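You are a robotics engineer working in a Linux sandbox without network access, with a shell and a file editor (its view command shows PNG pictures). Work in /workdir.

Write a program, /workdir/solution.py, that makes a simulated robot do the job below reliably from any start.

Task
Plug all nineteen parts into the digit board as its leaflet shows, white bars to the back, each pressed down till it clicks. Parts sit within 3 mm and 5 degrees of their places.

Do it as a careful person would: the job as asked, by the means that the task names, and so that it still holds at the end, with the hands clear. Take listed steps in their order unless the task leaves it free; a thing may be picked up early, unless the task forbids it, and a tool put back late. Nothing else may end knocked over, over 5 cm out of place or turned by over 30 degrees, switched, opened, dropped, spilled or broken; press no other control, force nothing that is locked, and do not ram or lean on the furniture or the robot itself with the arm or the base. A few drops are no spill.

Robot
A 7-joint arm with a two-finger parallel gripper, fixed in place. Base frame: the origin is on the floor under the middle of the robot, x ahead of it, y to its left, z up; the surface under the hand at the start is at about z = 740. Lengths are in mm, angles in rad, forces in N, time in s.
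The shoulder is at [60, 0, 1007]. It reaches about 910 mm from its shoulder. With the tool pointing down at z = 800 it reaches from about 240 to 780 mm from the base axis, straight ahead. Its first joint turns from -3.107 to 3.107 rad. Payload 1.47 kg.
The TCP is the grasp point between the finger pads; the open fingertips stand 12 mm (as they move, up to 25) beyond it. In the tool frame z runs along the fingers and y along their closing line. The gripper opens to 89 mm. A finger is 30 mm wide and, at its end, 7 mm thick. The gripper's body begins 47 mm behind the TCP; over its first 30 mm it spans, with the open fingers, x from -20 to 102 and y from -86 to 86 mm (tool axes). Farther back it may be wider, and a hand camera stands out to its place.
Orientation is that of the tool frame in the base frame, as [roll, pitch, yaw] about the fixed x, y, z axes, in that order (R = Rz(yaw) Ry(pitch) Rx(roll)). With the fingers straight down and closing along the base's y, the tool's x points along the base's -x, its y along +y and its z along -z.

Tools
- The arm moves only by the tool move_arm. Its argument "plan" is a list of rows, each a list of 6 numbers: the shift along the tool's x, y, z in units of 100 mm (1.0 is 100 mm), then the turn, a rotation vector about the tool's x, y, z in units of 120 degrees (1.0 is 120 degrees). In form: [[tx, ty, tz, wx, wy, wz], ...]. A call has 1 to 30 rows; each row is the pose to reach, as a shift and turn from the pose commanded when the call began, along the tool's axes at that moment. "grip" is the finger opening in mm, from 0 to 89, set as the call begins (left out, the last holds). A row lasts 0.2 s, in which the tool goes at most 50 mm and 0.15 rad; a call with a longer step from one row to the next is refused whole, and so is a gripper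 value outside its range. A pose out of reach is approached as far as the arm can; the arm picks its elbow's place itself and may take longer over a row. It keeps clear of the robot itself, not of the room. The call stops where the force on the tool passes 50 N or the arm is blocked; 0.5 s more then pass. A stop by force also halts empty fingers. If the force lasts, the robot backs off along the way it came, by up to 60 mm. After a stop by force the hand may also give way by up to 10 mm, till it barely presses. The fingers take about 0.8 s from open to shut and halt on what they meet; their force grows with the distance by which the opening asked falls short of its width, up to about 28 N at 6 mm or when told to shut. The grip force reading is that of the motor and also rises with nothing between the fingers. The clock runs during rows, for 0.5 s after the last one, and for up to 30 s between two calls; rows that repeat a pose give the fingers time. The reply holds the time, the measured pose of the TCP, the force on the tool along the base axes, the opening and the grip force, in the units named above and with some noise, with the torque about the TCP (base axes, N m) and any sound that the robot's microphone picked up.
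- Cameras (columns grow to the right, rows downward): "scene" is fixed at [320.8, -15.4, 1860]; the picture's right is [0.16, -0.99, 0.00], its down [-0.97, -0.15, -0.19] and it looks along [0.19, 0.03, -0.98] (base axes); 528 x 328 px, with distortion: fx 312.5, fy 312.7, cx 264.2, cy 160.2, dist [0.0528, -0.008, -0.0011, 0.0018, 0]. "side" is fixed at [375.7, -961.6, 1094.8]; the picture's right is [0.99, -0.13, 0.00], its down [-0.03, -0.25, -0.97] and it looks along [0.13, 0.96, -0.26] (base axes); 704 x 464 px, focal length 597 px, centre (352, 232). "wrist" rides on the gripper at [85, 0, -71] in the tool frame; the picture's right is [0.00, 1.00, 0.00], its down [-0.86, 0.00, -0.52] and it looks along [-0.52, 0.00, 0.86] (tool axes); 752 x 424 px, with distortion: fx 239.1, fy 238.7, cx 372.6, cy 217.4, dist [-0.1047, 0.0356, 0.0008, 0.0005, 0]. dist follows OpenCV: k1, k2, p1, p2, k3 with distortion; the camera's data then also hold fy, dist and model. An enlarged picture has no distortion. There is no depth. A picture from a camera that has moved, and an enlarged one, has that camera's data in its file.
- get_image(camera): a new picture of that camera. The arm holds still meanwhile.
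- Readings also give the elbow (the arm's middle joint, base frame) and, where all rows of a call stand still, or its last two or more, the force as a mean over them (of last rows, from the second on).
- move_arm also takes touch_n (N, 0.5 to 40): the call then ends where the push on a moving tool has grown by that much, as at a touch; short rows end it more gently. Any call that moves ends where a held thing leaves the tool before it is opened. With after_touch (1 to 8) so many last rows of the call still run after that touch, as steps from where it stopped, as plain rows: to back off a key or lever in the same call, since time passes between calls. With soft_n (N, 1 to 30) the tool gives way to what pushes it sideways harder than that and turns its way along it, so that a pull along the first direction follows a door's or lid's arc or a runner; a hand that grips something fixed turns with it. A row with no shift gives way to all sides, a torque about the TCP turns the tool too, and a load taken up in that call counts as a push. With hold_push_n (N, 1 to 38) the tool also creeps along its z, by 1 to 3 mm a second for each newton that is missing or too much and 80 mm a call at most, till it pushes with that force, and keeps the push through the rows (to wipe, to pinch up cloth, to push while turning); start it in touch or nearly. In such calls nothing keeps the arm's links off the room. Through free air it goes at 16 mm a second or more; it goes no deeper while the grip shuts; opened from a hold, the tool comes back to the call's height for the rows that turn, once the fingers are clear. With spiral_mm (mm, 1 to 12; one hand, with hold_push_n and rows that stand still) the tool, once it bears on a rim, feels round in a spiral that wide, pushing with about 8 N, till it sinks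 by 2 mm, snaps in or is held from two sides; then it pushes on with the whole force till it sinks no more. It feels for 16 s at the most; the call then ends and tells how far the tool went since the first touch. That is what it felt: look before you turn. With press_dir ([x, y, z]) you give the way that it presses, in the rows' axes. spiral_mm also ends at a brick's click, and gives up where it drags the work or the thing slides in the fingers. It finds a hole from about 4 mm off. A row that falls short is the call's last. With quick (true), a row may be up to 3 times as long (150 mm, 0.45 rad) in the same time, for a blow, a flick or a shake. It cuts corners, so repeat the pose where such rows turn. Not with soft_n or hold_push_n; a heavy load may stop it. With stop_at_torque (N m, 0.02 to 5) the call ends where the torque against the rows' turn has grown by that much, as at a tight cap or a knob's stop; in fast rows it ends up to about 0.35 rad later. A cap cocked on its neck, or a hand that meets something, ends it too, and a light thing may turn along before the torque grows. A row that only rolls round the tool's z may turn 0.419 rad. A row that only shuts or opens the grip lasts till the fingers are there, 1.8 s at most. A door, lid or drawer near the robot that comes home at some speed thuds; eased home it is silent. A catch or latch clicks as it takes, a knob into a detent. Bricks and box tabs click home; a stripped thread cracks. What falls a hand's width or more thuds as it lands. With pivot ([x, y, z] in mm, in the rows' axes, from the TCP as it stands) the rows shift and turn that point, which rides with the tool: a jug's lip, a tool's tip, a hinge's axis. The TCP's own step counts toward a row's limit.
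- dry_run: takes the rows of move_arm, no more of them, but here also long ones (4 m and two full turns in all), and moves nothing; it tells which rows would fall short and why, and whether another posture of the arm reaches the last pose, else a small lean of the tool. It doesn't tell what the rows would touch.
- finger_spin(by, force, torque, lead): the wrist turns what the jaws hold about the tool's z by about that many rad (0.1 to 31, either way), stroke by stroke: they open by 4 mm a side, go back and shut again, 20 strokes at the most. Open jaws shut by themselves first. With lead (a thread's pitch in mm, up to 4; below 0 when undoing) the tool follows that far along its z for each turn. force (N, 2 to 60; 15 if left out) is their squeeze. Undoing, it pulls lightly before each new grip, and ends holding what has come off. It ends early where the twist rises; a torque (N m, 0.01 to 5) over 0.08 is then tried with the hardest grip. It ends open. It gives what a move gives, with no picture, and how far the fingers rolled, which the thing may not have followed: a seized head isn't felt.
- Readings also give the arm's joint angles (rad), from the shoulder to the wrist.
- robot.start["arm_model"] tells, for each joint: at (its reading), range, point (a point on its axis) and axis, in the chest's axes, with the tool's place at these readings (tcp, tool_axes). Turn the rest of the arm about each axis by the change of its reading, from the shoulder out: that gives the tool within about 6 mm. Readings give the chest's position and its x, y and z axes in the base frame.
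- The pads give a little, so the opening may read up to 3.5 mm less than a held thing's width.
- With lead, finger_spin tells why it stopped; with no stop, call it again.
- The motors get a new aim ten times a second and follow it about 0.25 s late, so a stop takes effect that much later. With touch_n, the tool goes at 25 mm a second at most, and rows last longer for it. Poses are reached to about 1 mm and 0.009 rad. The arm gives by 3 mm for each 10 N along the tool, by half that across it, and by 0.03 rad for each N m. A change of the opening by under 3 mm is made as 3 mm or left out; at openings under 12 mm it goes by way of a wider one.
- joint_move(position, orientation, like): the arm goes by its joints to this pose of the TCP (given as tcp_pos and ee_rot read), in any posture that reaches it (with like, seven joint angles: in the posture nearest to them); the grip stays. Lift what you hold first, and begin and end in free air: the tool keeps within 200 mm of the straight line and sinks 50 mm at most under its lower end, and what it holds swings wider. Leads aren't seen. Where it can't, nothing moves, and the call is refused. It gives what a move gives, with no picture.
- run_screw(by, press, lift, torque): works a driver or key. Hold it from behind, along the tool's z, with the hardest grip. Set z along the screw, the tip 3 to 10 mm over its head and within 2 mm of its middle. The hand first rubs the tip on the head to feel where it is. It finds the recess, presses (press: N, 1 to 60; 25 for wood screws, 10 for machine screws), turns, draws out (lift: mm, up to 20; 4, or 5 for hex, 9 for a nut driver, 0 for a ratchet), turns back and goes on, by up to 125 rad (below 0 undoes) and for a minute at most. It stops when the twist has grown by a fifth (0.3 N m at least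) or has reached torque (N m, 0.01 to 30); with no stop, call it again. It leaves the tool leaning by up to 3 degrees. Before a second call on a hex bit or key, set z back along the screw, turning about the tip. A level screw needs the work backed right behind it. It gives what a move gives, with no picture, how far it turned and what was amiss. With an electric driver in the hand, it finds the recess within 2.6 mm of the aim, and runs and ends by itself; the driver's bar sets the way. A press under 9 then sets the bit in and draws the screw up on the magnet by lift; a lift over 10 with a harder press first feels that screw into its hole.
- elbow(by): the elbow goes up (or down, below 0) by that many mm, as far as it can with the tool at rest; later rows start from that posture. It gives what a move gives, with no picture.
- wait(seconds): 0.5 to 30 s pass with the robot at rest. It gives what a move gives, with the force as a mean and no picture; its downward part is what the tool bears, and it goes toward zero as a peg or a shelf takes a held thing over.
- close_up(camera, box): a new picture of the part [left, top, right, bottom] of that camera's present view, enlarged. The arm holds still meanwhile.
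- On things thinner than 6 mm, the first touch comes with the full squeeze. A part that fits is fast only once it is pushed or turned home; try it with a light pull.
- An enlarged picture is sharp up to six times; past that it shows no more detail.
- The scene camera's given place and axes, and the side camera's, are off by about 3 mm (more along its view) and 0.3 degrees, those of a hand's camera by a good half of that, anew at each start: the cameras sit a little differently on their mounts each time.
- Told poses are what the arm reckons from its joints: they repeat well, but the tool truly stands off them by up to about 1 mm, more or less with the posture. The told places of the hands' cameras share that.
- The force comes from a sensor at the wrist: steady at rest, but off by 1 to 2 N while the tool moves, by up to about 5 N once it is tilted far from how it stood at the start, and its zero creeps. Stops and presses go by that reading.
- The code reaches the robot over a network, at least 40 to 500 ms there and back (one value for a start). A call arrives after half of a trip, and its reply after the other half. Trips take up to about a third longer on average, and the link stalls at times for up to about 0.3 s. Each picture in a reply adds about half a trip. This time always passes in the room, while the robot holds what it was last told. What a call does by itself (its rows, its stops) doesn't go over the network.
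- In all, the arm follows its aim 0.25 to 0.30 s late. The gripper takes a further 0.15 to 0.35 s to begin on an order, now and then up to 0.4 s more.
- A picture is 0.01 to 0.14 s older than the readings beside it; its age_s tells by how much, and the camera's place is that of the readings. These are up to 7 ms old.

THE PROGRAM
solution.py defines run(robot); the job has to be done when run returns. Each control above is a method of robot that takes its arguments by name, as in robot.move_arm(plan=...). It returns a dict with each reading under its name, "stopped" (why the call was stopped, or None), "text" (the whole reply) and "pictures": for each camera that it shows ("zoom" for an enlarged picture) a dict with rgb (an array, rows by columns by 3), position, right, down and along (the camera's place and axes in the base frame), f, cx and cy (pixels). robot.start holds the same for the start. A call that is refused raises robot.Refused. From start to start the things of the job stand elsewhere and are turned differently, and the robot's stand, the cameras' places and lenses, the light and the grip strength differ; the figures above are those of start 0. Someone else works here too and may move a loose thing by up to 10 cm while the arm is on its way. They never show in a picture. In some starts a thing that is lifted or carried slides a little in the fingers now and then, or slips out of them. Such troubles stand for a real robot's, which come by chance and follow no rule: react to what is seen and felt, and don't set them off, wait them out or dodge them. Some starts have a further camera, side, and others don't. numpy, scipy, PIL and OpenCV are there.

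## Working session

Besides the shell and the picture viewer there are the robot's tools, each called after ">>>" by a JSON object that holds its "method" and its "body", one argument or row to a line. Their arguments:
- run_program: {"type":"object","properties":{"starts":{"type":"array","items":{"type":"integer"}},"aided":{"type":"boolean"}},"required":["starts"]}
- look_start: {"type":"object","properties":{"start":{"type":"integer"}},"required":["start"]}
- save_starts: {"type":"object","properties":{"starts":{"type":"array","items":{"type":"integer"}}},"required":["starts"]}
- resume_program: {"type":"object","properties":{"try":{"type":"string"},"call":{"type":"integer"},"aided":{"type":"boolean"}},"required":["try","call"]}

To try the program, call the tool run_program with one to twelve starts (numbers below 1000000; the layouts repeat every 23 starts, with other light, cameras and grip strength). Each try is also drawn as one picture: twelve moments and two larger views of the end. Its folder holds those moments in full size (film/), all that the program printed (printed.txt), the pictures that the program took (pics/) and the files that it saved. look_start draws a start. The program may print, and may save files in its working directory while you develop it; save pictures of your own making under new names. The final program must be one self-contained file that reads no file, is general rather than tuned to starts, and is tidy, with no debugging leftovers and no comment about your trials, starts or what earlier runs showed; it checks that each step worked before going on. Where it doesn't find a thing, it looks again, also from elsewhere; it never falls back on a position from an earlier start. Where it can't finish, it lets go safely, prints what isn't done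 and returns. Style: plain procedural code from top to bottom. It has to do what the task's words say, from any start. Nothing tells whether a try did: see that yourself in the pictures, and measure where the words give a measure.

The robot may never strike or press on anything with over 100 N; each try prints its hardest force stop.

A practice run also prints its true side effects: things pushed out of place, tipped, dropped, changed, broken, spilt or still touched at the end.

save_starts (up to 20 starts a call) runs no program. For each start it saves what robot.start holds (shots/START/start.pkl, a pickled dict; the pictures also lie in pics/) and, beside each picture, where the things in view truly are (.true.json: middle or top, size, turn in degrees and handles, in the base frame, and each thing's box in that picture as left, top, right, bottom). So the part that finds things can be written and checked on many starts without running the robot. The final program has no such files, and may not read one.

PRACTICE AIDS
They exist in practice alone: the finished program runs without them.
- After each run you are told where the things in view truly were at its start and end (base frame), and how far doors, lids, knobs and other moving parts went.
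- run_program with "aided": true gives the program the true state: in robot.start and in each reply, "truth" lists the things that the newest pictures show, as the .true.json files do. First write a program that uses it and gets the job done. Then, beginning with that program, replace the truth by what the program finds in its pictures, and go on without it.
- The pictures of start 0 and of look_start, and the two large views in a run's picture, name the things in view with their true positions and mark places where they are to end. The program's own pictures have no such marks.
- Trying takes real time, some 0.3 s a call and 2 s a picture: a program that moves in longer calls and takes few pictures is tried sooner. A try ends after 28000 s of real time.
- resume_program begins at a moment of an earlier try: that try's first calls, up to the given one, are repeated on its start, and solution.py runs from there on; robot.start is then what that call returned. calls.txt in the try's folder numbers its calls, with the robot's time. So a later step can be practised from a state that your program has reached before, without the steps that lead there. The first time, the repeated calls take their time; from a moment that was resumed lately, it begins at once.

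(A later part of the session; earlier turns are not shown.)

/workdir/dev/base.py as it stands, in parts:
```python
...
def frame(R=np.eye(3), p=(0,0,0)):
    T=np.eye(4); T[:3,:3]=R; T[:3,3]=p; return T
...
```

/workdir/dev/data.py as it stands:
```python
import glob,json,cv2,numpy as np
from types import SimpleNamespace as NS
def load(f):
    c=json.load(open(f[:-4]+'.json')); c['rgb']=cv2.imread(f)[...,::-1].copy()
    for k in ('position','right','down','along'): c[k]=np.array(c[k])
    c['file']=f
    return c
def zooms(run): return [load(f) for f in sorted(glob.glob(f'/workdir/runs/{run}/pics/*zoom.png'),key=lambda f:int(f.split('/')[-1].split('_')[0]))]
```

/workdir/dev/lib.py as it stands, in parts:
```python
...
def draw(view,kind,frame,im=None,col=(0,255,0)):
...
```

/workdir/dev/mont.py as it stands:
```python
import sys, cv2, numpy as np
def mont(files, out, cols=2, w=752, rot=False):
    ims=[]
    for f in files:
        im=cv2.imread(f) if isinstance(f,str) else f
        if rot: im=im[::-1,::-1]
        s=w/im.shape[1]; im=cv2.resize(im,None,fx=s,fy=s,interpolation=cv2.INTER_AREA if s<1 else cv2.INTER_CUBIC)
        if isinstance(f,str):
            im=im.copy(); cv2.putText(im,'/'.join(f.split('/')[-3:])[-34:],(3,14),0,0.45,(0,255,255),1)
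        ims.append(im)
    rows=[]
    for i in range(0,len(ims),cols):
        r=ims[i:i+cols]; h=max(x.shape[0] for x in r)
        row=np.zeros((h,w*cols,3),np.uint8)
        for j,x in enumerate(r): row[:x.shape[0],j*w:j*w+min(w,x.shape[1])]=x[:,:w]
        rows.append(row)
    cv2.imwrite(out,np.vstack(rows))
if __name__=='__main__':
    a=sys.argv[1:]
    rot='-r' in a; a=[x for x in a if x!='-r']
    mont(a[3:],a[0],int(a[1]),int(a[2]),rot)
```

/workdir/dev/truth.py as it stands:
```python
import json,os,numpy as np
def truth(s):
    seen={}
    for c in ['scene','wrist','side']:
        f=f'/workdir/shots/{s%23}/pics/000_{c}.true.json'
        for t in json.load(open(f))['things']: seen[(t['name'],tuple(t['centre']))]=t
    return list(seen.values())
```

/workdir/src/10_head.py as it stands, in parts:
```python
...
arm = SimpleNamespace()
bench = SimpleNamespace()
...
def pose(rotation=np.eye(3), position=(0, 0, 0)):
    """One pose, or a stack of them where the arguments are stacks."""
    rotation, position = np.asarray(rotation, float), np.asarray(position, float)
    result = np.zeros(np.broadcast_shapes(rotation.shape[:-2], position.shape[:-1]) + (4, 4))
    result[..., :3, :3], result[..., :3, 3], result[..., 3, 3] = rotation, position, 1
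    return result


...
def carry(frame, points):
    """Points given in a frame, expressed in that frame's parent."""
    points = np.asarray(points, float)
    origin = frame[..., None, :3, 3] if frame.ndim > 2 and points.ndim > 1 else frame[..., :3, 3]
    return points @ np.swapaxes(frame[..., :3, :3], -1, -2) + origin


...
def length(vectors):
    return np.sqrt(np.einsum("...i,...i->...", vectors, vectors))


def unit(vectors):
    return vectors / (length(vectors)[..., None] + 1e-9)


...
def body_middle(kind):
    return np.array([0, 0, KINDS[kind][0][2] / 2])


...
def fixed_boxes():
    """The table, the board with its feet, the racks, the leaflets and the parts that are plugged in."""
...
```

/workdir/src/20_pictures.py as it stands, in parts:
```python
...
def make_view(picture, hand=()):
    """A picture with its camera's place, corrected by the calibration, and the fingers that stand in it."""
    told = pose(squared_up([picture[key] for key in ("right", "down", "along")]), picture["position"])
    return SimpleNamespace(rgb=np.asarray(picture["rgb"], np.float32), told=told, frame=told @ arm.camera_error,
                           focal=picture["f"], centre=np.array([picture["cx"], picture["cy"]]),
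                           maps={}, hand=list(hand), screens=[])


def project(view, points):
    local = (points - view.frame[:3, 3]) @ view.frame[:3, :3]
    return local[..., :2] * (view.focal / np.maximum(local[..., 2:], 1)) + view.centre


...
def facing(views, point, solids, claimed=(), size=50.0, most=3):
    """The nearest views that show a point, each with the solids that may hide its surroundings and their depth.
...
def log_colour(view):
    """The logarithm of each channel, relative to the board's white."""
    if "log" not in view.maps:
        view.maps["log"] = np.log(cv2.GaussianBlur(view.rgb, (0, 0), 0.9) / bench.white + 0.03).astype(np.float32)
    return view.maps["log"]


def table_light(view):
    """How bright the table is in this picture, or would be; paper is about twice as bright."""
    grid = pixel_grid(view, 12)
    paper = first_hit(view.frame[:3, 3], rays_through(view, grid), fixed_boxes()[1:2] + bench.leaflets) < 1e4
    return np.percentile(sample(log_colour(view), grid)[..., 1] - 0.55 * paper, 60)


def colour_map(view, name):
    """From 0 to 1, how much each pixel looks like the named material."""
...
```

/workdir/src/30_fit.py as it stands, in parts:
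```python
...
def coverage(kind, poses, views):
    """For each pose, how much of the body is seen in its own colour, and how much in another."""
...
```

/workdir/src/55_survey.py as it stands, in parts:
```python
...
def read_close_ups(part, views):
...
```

View /workdir/runs/016_start0/film.png

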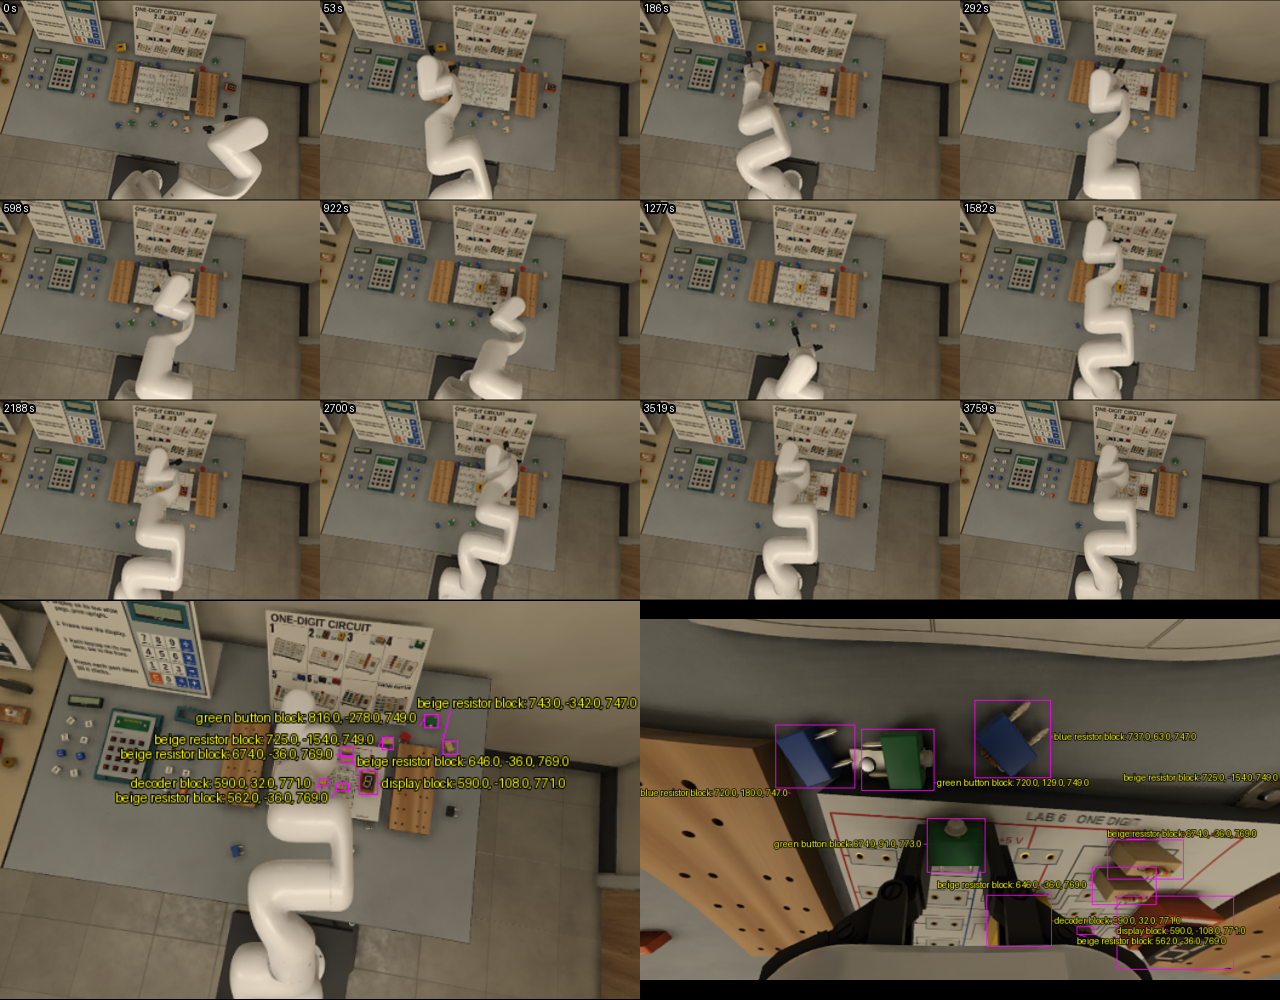

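```bash
cd /workdir && for r in 008_start0 008_start4 008_start7 008_start11 008_start14 008_start22 009_start0 009_start13 009_start19 016_start0; do echo $r $(ls -l --time-style=full-iso runs/$r/pics | sed 1d | awk '{print $7}' | sort | sed -n '1p;$p' | cut -c1-8) $(ls -l --time-style=full-iso runs/$r/film.png | awk '{print $7}' | cut -c1-8) $(ls runs/$r/pics | wc -l); done; ls runs/016_start0 | head -20; ls runs/016_start0/pics | sed 's/.*_//' | sort | uniq -c; head -60 runs/016_start0/calls.txt | cut -c1-150; nproc; free -g
```

```text
008_start0 00:00:00 00:00:00 00:00:00 30
008_start4 00:00:00 00:00:00 00:00:00 30
008_start7 00:00:00 00:00:00 00:00:00 30
008_start11 00:00:00 00:00:00 00:00:00 30
008_start14 00:00:00 00:00:00 00:00:00 30
008_start22 00:00:00 00:00:00 00:00:00 30
009_start0 00:00:00 00:00:00 00:00:00 54
009_start13 00:00:00 00:00:00 00:00:00 44
009_start19 00:00:00 00:00:00 00:00:00 36
016_start0 00:00:00 00:00:00 00:00:00 1112
calls.txt
d001_survey.pkl
d002_close.pkl
d003_plan.pkl
d004_held.pkl
d005_close.pkl
d006_plan.pkl
d007_held.pkl
d008_close.pkl
d009_survey.pkl
d010_close.pkl
d011_plan.pkl
d012_held.pkl
d013_close.pkl
d014_survey.pkl
d015_close.pkl
d016_close.pkl
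d017_survey.pkl
d018_close.pkl
d019_survey.pkl
      1 scene.json
      1 scene.png
      1 side.json
      1 side.png
      1 wrist.json
      1 wrist.png
    553 zoom.json
    553 zoom.png
1 4.0 s joint_move
2 4.5 s close_up
3 7.1 s joint_move
4 7.5 s close_up
5 10.6 s joint_move
6 11.1 s close_up
7 15.7 s joint_move
8 16.2 s close_up
9 19.4 s joint_move
10 19.8 s close_up
11 22.4 s joint_move
12 22.9 s close_up
13 26.3 s joint_move
14 26.8 s close_up
15 29.2 s joint_move
16 29.7 s close_up
17 32.2 s joint_move
18 32.8 s close_up
19 35.4 s joint_move
20 35.8 s close_up
21 38.7 s joint_move
22 39.2 s close_up
23 41.4 s joint_move
24 41.9 s close_up
25 44.1 s joint_move
26 44.6 s close_up
27 47.3 s joint_move
28 47.7 s close_up
29 49.9 s joint_move
30 50.4 s close_up
31 52.7 s joint_move
32 53.1 s close_up
33 57.1 s joint_move
34 57.5 s close_up
35 60.4 s joint_move
36 60.9 s close_up
37 62.8 s joint_move
38 63.3 s close_up
39 65.3 s joint_move
40 65.9 s close_up
41 98.2 s joint_move
42 98.7 s close_up
43 102.5 s joint_move
44 103.0 s close_up
45 112.6 s move_arm
46 114.8 s joint_move
47 117.2 s joint_move
48 118.6 s move_arm
49 119.0 s close_up
50 121.9 s move_arm
51 123.7 s move_arm
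52 126.3 s move_arm
53 129.5 s joint_move
54 131.0 s move_arm
55 131.4 s close_up
56 133.3 s move_arm
57 135.8 s move_arm
58 137.4 s move_arm
59 138.8 s move_arm
60 139.3 s close_up
2
               total        used        free      shared  buff/cache   available
Mem:               3           0           3           0           0           3
Swap:              0           0           0
```

```bash
cd /workdir && cat >> dev/lib.py <<'EOF'

import pickle
def restore(run,n):
    f=glob.glob(f'/workdir/runs/{run}/d{n:03d}_*.pkl')[0]; d=pickle.load(open(f,'rb'))
    vars(bench).update(d['bench']); arm.camera_error=d['error']; arm.pose=d['pose']; arm.held=d['held']
    Z=sorted(glob.glob(f'/workdir/runs/{run}/pics/*zoom.png'),key=lambda f:int(f.split('/')[-1].split('_')[0]))
    d['V']=[]
    for v in d.get('views',[]):
        w=make_view(load(Z[v['index']]),v['hand']); w.file=Z[v['index']]; d['V'].append(w)
    return d
def bgr(view): return (255*(view.rgb[...,::-1]/255)**.7).astype(np.uint8).copy()
def label(im,t,y=14): cv2.putText(im,t,(3,y),0,.5,(0,255,255),1); return im
EOF
cat > dev/c1.py <<'EOF'
from lib import *
run=sys.argv[1]; ims=[]
for n in map(int,sys.argv[2:]):
    d=restore(run,n); p=d['part']; t=time.time()
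    r=read_close_ups(p,d['V'])
    print(n,p.kind,p.middle,'->',r and (r.middle,r.quality,np.array(r.dbg)),round(time.time()-t,1))
    for v in d['V'][:2]:
        im=bgr(v); facing([v],p.middle,[]); 
        for q in bench.parts:
            if length(q.middle-p.middle)<70: draw(v,q.kind,q.frame,im)
        ims.append(label(im,f'{n} {v.file[-12:]} {unit(v.frame[:3,3]-p.middle)}'))
mont(ims,'/tmp/o.png',2,752)
EOF
OMP_NUM_THREADS=1 python3 dev/c1.py 016_start0 8 13 36 109
```

```text
8 beige [ 370.4  -161.25  746.86] -> (array([ 370.05, -160.94,  747.37]), np.float64(2.080909924519184), array([ 0.95,  0.91,  0.82,  0.88, -0.49])) 1.7
13 beige [393.57 -85.02 745.97] -> (array([397.65, -82.71, 757.73]), np.float64(1.6517518610092625), array([ 0.66,  0.93,  0.58,  0.37, -0.59])) 1.2
36 beige [394.09 -85.48 746.88] -> (array([394.03, -85.44, 747.12]), np.float64(2.189910521201391), array([ 0.99,  0.94,  0.9 ,  0.89, -0.42])) 0.4
109 beige [ 727.09 -146.32  750.55] -> (array([ 726.83, -146.  ,  754.75]), np.float64(2.0125599362796978), array([0.95, 0.93, 0.72, 0.91, 0.55])) 1.5
```

View /tmp/o.png

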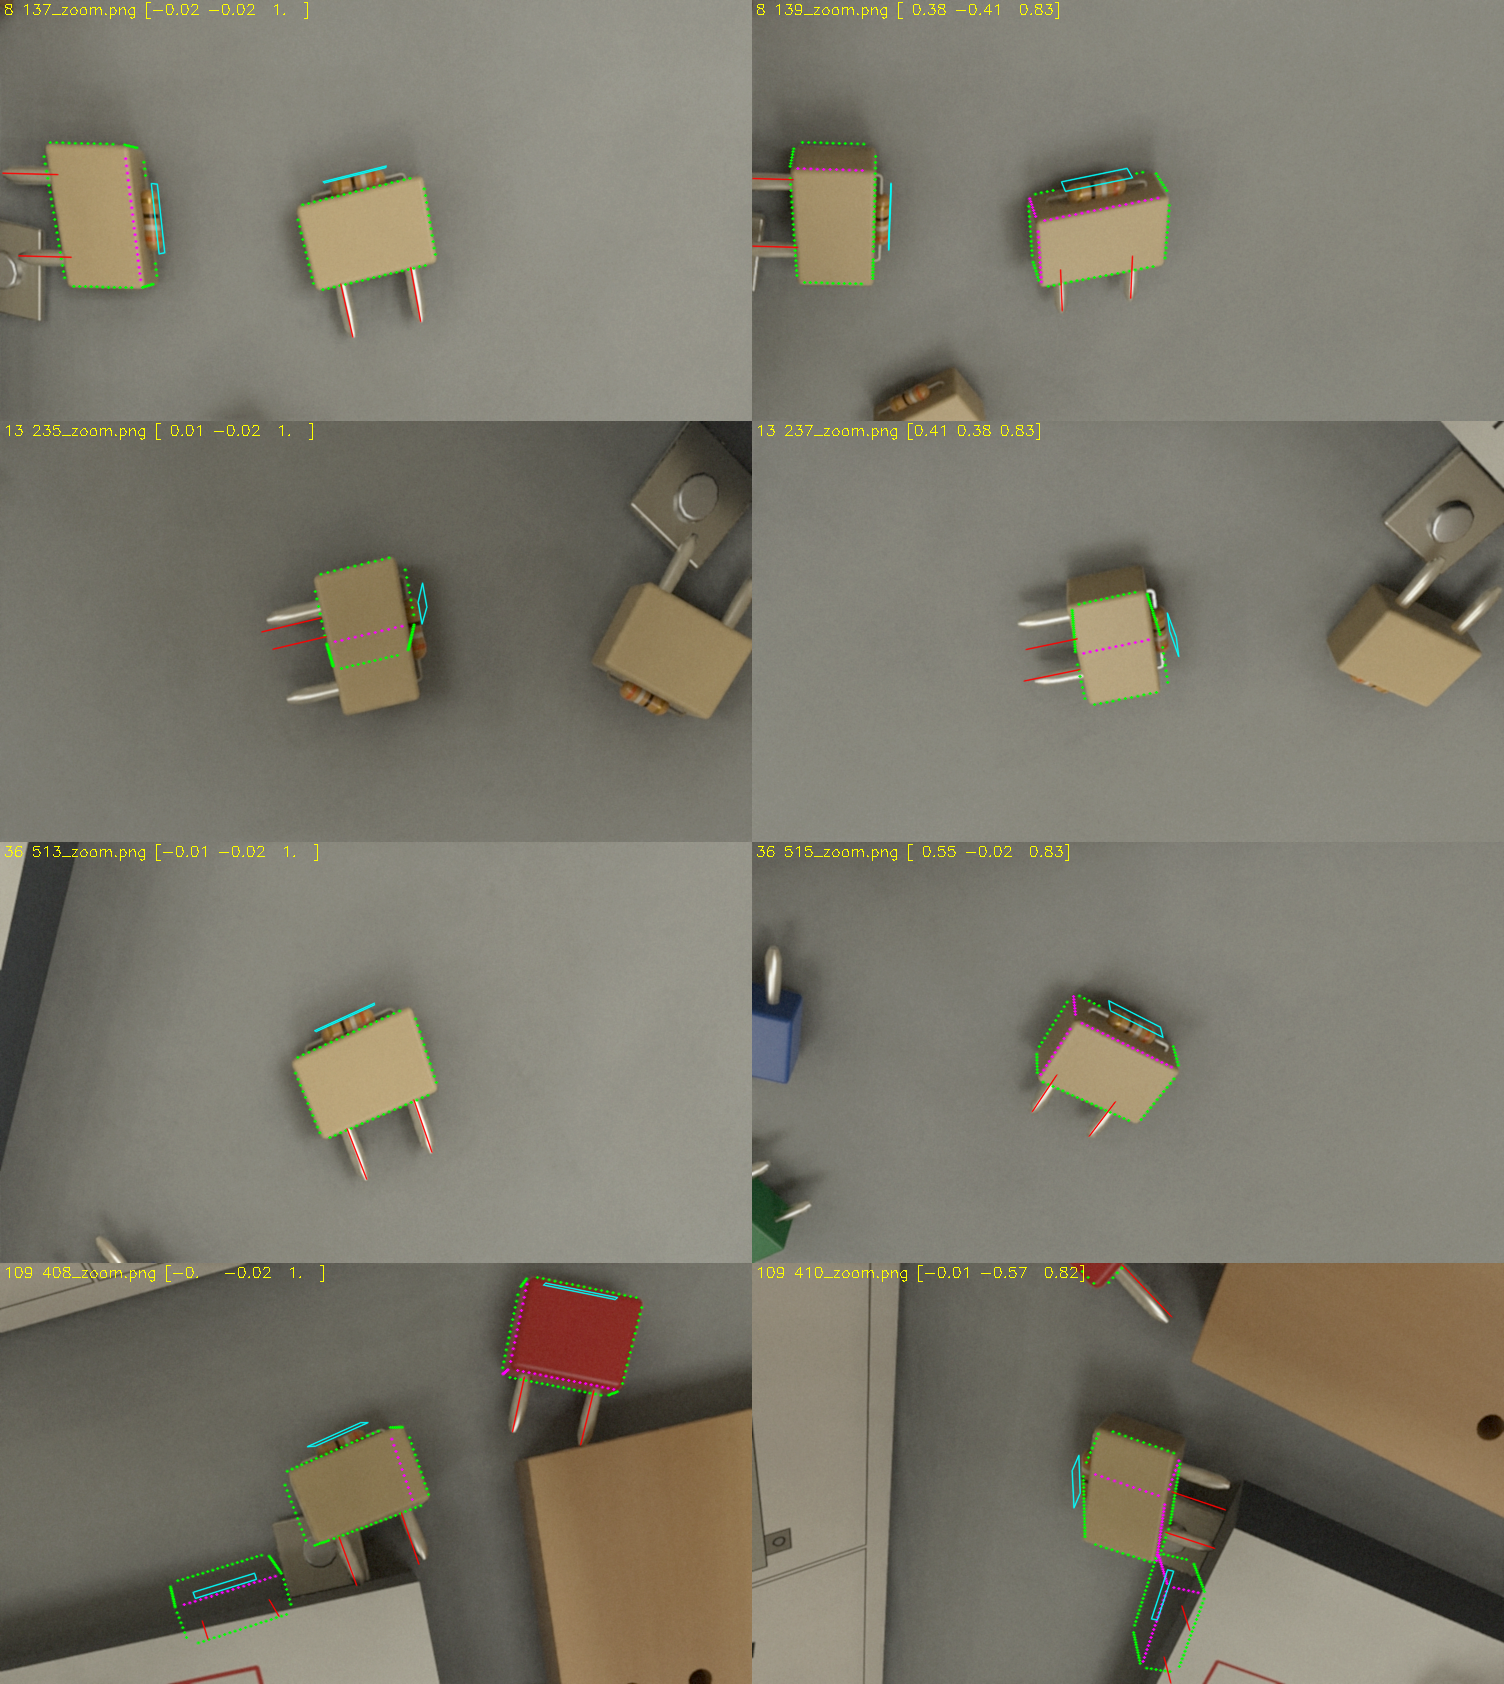

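```bash
cd /workdir && cat > dev/c2.py <<'EOF'
from lib import *
run=sys.argv[1]; ims=[]
for n in map(int,sys.argv[2:]):
    d=restore(run,n); p=d['part']
    for v in d['V'][:2]:
        c=project(v,p.middle); cr=lambda im:cv2.getRectSubPix(im,(250,250),(float(c[0]),float(c[1])))
        r,g,b=cv2.split(log_colour(v)); red,warm=r-g,g-b; rust=red-warm/2; light=np.maximum(np.maximum(r,g),b)-table_light(v)
        u=lambda a,lo,hi:cv2.applyColorMap(np.clip((a-lo)/(hi-lo)*255,0,255).astype(np.uint8),cv2.COLORMAP_JET)
        ims+=[cr(bgr(v)),cr(u(colour_map(v,p.kind),0,1)),label(cr(u(warm,-.1,.7)),'warm -.1 .7'),label(cr(u(rust,-.15,.15)),'rust +-.15'),label(cr(u(light,-2,1)),'light -2 1')]
mont(ims,'/tmp/o.png',5,250)
EOF
OMP_NUM_THREADS=1 python3 dev/c2.py 016_start0 13 109 119
```

```text
(no output)
```

View /tmp/o.png

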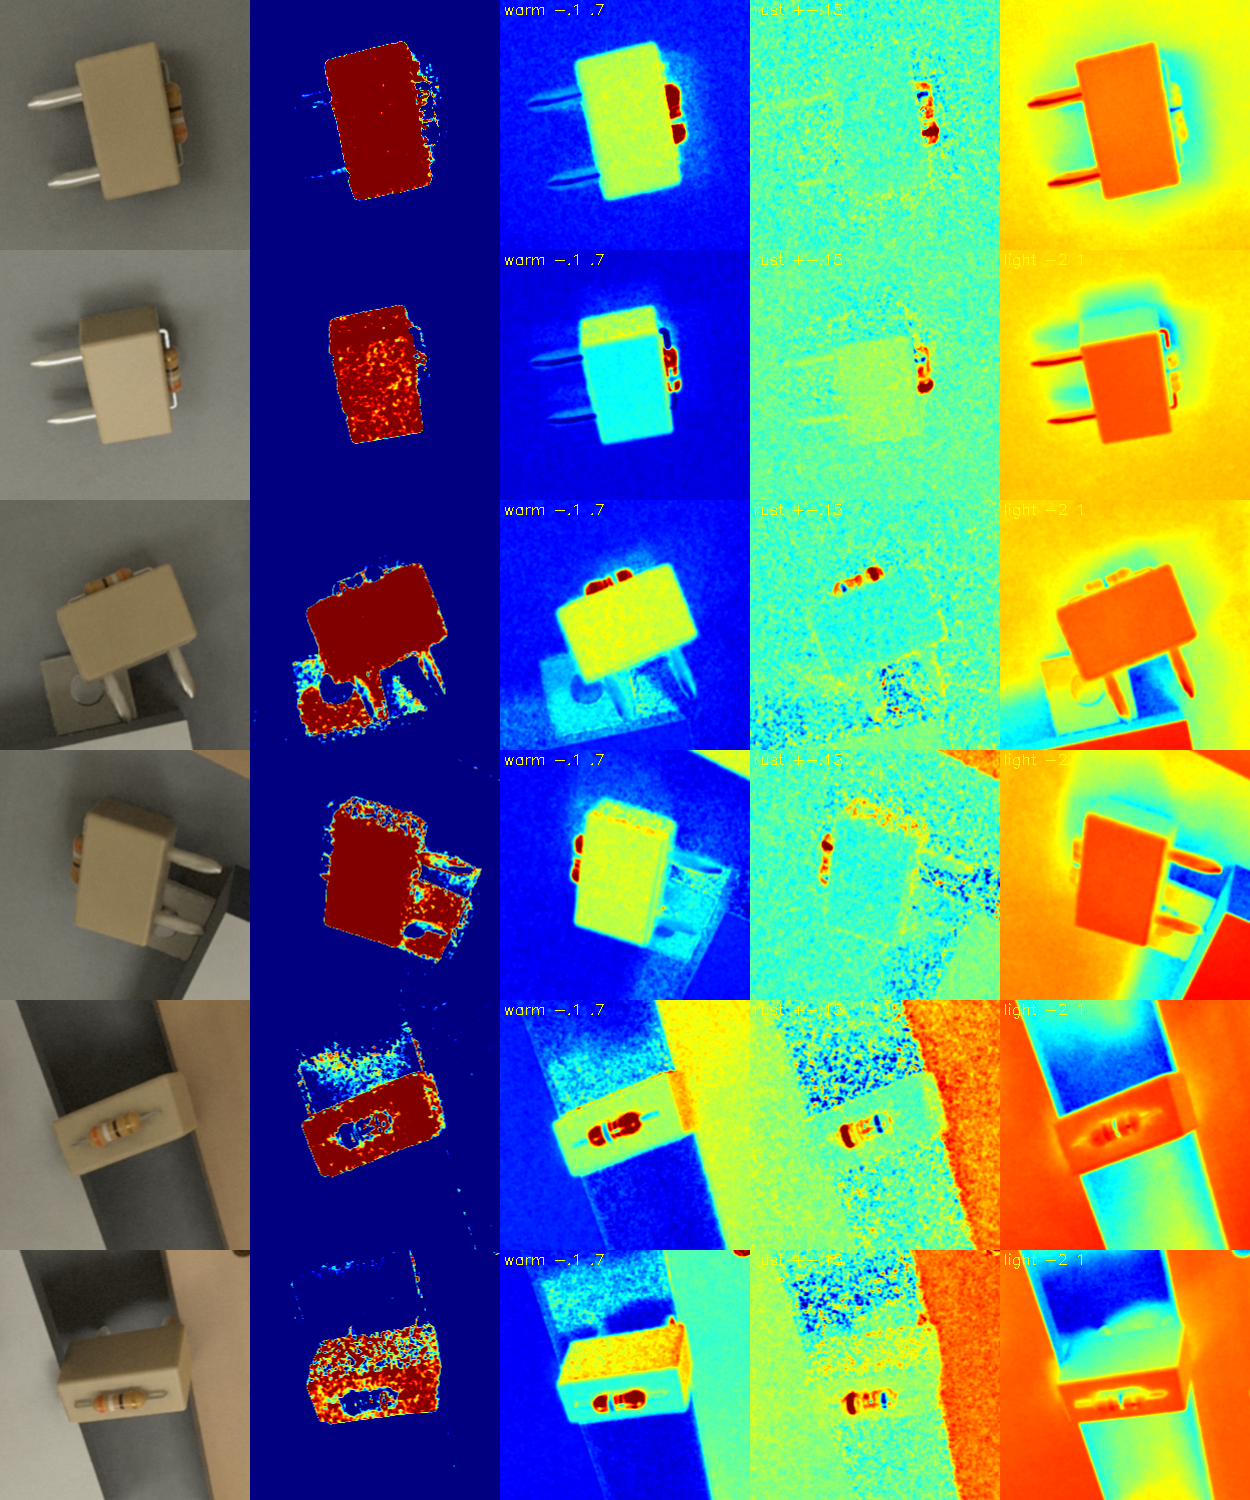

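```bash
cd /workdir && cat > dev/c3.py <<'EOF'
import lib
from lib import *
run=sys.argv[1]
_j=lib.judged
def judged2(kind,frame,*a):
    r=_j(kind,frame,*a); print('     start',carry(frame,body_middle(kind)),frame[2,:3],np.subtract(*coverage(kind,frame[None],a[0])),'->',r.middle,r.frame[2,:3],round(r.quality,2),np.array(r.dbg)); return r
lib.judged=judged2
_f=lib.fit_part
def fp(kind,seed,*a): print('  seed',kind,seed); return _f(kind,seed,*a)
lib.fit_part=fp
for n in map(int,sys.argv[2:]):
    d=restore(run,n); p=d['part']; print(n,p.middle,p.frame[2,:3])
    V=facing(d['V'],p.middle,[]); print('prior cover',np.subtract(*coverage(p.kind,p.frame[None],V))); r=_j(p.kind,p.frame,V,fixed_boxes(),[],0.3); print('prior',r.middle,r.quality,r.dbg)
    r=read_close_ups(p,d['V'])
EOF
OMP_NUM_THREADS=1 python3 dev/c3.py 016_start0 13 109
```

```text
13 [393.57 -85.02 745.97] [ 1.    0.01 -0.01]
prior cover [0.89]
prior [393.94 -85.58 746.95] 2.169844370568778 (np.float64(0.9593464136123657), np.float64(0.9590730411204498), np.float64(0.8472222222222222), np.float64(0.9088727680652651), np.float64(0.1575419817478405))
  seed beige [401.57 -81.02 770.63]
     start [399.99 -79.73 762.77] [-1. -0.  0.] [0.6] -> [395.97 -84.09 751.55] [-1.   -0.01 -0.01] 1.48 [ 0.89  0.88  0.59  0.55 -4.72]
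     start [395.74 -84.39 757.64] [ 0.28  0.55 -0.79] [0.7] -> [396.41 -84.36 762.41] [-0.24  0.52  0.82] 1.11 [0.62 0.72 0.49 0.   3.35]
     start [396.78 -82.89 756.64] [ 0.37 -0.11 -0.92] [0.7] -> [394.76 -85.75 751.12] [ 0.38 -0.   -0.92] 1.21 [ 0.93  0.9   0.56 -0.56  2.42]
     start [395.37 -84.1  759.74] [ 0.35 -0.29 -0.89] [0.67] -> [395.84 -84.   762.33] [-0.33 -0.33  0.89] 1.17 [0.65 0.75 0.5  0.   3.  ]
  seed beige [ 441.57 -137.02  746.63]
     start [ 440.55 -144.9   749.27] [-1.  0.  0.] [0.43] -> [ 440.69 -144.79  747.9 ] [-1. -0.  0.] 0.8 [ 0.79  0.67  0.25 -0.29 -1.14]
     start [ 436.01 -147.32  745.69] [0.54 0.84 0.03] [0.84] -> [ 436.04 -146.34  747.49] [-0.62  0.78 -0.1 ] 0.84 [0.9  0.82 0.35 0.77 9.97]
     start [ 437.04 -146.35  747.73] [0.36 0.93 0.07] [0.79] -> [ 437.13 -148.84  746.6 ] [-0.26  0.95 -0.15] 0.88 [ 0.78  0.88  0.46  0.79 11.63]
     start [ 437.29 -148.19  744.54] [0.32 0.95 0.05] [0.74] -> [ 437.36 -147.21  742.05] [-0.46  0.88 -0.11] 0.47 [ 0.76  0.89  0.41  0.73 16.02]
  seed beige [421.57 -61.02 793.63]
     start [421.03 -62.26 793.95] [-1. -0.  0.] [-0.4] -> [422.57 -62.05 792.91] [-1.  0. -0.] -1.66 [  0.     0.     0.3    0.22 -30.  ]
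     start [417.41 -62.93 797.94] [-0.02 -0.83 -0.56] [-0.03] -> [418.   -64.26 797.15] [ 0.02 -0.77  0.63] -1.21 [  0.     0.02   0.7   -0.65 -30.  ]
     start [417.21 -65.56 795.82] [0.12 0.83 0.54] [-0.03] -> [415.51 -64.13 791.62] [-0.09  0.87  0.48] -1.01 [  0.     0.05   0.52  -0.66 -30.  ]
     start [418.96 -64.43 792.34] [ 0.22 -0.84  0.5 ] [-0.04] -> [418.26 -65.27 794.19] [-0.03 -0.79  0.61] -1.33 [  0.     0.03   0.31  -0.62 -30.  ]
109 [ 727.09 -146.32  750.55] [-1.    0.04 -0.01]
prior cover [0.94]
prior [ 727.06 -146.6   750.68] 2.130603836710293 (np.float64(1.016011357307434), np.float64(0.9442466923842081), np.float64(0.8227848101265823), np.float64(0.9089308354987556), np.float64(-1.2275700448266065))
  seed beige [ 723.09 -146.32  770.63]
     start [ 726.88 -148.22  759.48] [-1.  0.  0.] [0.77] -> [ 726.88 -147.07  757.38] [ 1.  0. -0.] 1.6 [ 0.92  0.9   0.44  0.66 -1.53]
     start [ 727.2  -146.67  754.73] [-0.97  0.04 -0.24] [0.94] -> [ 727.72 -147.16  753.74] [0.98 0.05 0.19] 1.86 [ 0.96  0.91  0.63  0.81 -0.45]
     start [ 726.95 -146.58  757.17] [-0.89 -0.43 -0.17] [0.92] -> [ 726.76 -146.02  755.  ] [-0.93 -0.37 -0.06] 2.02 [0.94 0.93 0.73 0.91 0.42]
     start [ 726.06 -147.61  756.7 ] [ 0.89 -0.06 -0.46] [0.89] -> [ 725.76 -146.77  754.11] [ 0.94 -0.08 -0.34] 1.59 [ 1.    0.85  0.48  0.64 -0.74]
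  seed beige [ 727.09 -150.32  770.63]
     start [ 724.17 -151.44  759.61] [-1. -0.  0.] [-0.08] -> [ 723.58 -151.44  758.96] [-1. -0. -0.] 0.62 [ 0.17  0.4   0.24 -0.04 -5.33]
     start [ 721.41 -149.73  765.53] [ 0.54  0.84 -0.1 ] [0.02] -> [ 721.36 -149.43  764.86] [ 0.48  0.86 -0.17] 0.78 [0.13 0.41 0.35 0.59 4.59]
     start [ 718.73 -149.22  760.78] [ 0.08 -0.94 -0.34] [0.01] -> [ 719.04 -149.24  762.18] [ 0.06 -0.94 -0.34] 0.81 [ 0.17  0.44  0.2   0.41 -1.68]
     start [ 721.11 -150.33  760.1 ] [-0.16 -0.89  0.42] [-0.01] -> [ 720.16 -149.31  759.45] [-0.24 -0.9   0.37] 0.6 [0.19 0.47 0.32 0.18 5.2 ]
  seed beige [ 727.09 -146.32  770.63]
     start [ 722.9  -143.91  760.84] [-1.  0.  0.] [-0.18] -> [ 723.31 -143.93  761.62] [ 1. -0. -0.] 0.38 [0.1  0.24 0.15 0.01 2.1 ]
     start [ 719.18 -147.53  762.66] [-0.13 -0.77 -0.62] [0.05] -> [ 719.49 -148.38  763.21] [-0.14 -0.77 -0.62] 0.89 [ 0.22  0.49  0.18  0.55 -0.77]
     start [ 718.89 -146.53  763.38] [ 0.69  0.72 -0.13] [0.04] -> [ 719.54 -146.73  762.63] [ 0.69  0.71 -0.18] 0.92 [0.22 0.52 0.32 0.47 3.42]
     start [ 715.71 -148.69  760.56] [ 0.04 -0.83 -0.56] [0.04] -> [ 715.4  -148.45  760.14] [ 0.03 -0.81 -0.58] 0.96 [ 0.24  0.54  0.3   0.3  -0.19]
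  seed beige [ 731.09 -182.32  793.63]
     start [ 725.54 -185.58  794.19] [-1.  0.  0.] [-0.57] -> [ 724.65 -183.95  796.46] [-1. -0. -0.] -1.3 [  0.1    0.11   0.21   0.2  -29.84]
     start [ 727.91 -179.99  794.46] [-0.01  0.89  0.46] [-0.23] -> [ 727.28 -180.24  794.98] [-0.03  0.89  0.46] -0.58 [  0.08   0.17   0.36  -0.33 -14.29]
     start [ 728.23 -188.47  794.8 ] [0.05 0.96 0.26] [-0.24] -> [ 727.83 -185.26  796.04] [0.04 0.99 0.11] -0.97 [  0.02   0.05   0.19  -0.51 -20.57]
     start [ 723.58 -181.35  795.74] [-0.05 -0.34  0.94] [-0.27] -> [ 723.04 -180.73  795.77] [-0.02 -0.34  0.94] -0.58 [  0.14   0.21   0.16  -0.11 -13.25]
  seed red [ 751.09 -198.32  753.63]
     start [ 751.7  -208.07  746.95] [-1.  0.  0.] [1.07] -> [ 751.79 -209.41  741.47] [-1.   -0.   -0.01] 1.84 [1.11 0.97 0.71 0.83 4.26]
     start [ 751.05 -207.56  748.26] [-0.89  0.3  -0.35] [1.12] -> [ 751.4  -208.68  745.96] [0.9  0.29 0.32] 1.69 [1.1  0.97 0.83 0.71 7.02]
     start [ 750.86 -208.37  750.29] [-0.87 -0.5  -0.03] [1.06] -> [ 751.08 -208.48  747.1 ] [ 0.9  -0.43  0.08] 1.59 [1.11 0.97 0.55 0.83 5.23]
     start [ 750.54 -206.38  755.18] [-0.32  0.2  -0.93] [1.01] -> [ 750.26 -206.72  752.31] [-0.43  0.16 -0.89] 1.53 [ 1.06  0.95  0.7  -0.3   2.03]
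```

```bash
cd /workdir && cat > dev/h1.py <<'EOF'
from lib import *
run=sys.argv[1]; ims=[]
for n in map(int,sys.argv[2:]):
    d=restore(run,n); v=d['V'][0]; h=arm.held; f=arm.pose@h.frame
    facing([v],f[:3,3],[]); im=bgr(v); draw(v,h.kind,arm.pose@d['old'],im,(0,128,255)); draw(v,h.kind,f,im)
    c=project(v,carry(f,[0,0,5.])); im=cv2.getRectSubPix(im,(500,400),(float(np.clip(c[0],250,500)),float(np.clip(c[1],200,224))))
    ims.append(label(im,f'{n} {v.file[-12:]} {(np.linalg.inv(d["old"])@h.frame)[:3,3]}'))
mont(ims,'/tmp/o.png',3,500)
EOF
OMP_NUM_THREADS=1 python3 dev/h1.py 016_start0 12 22 24 31 52 72 73 78 83 102 103 161
```

```text
(no output)
```

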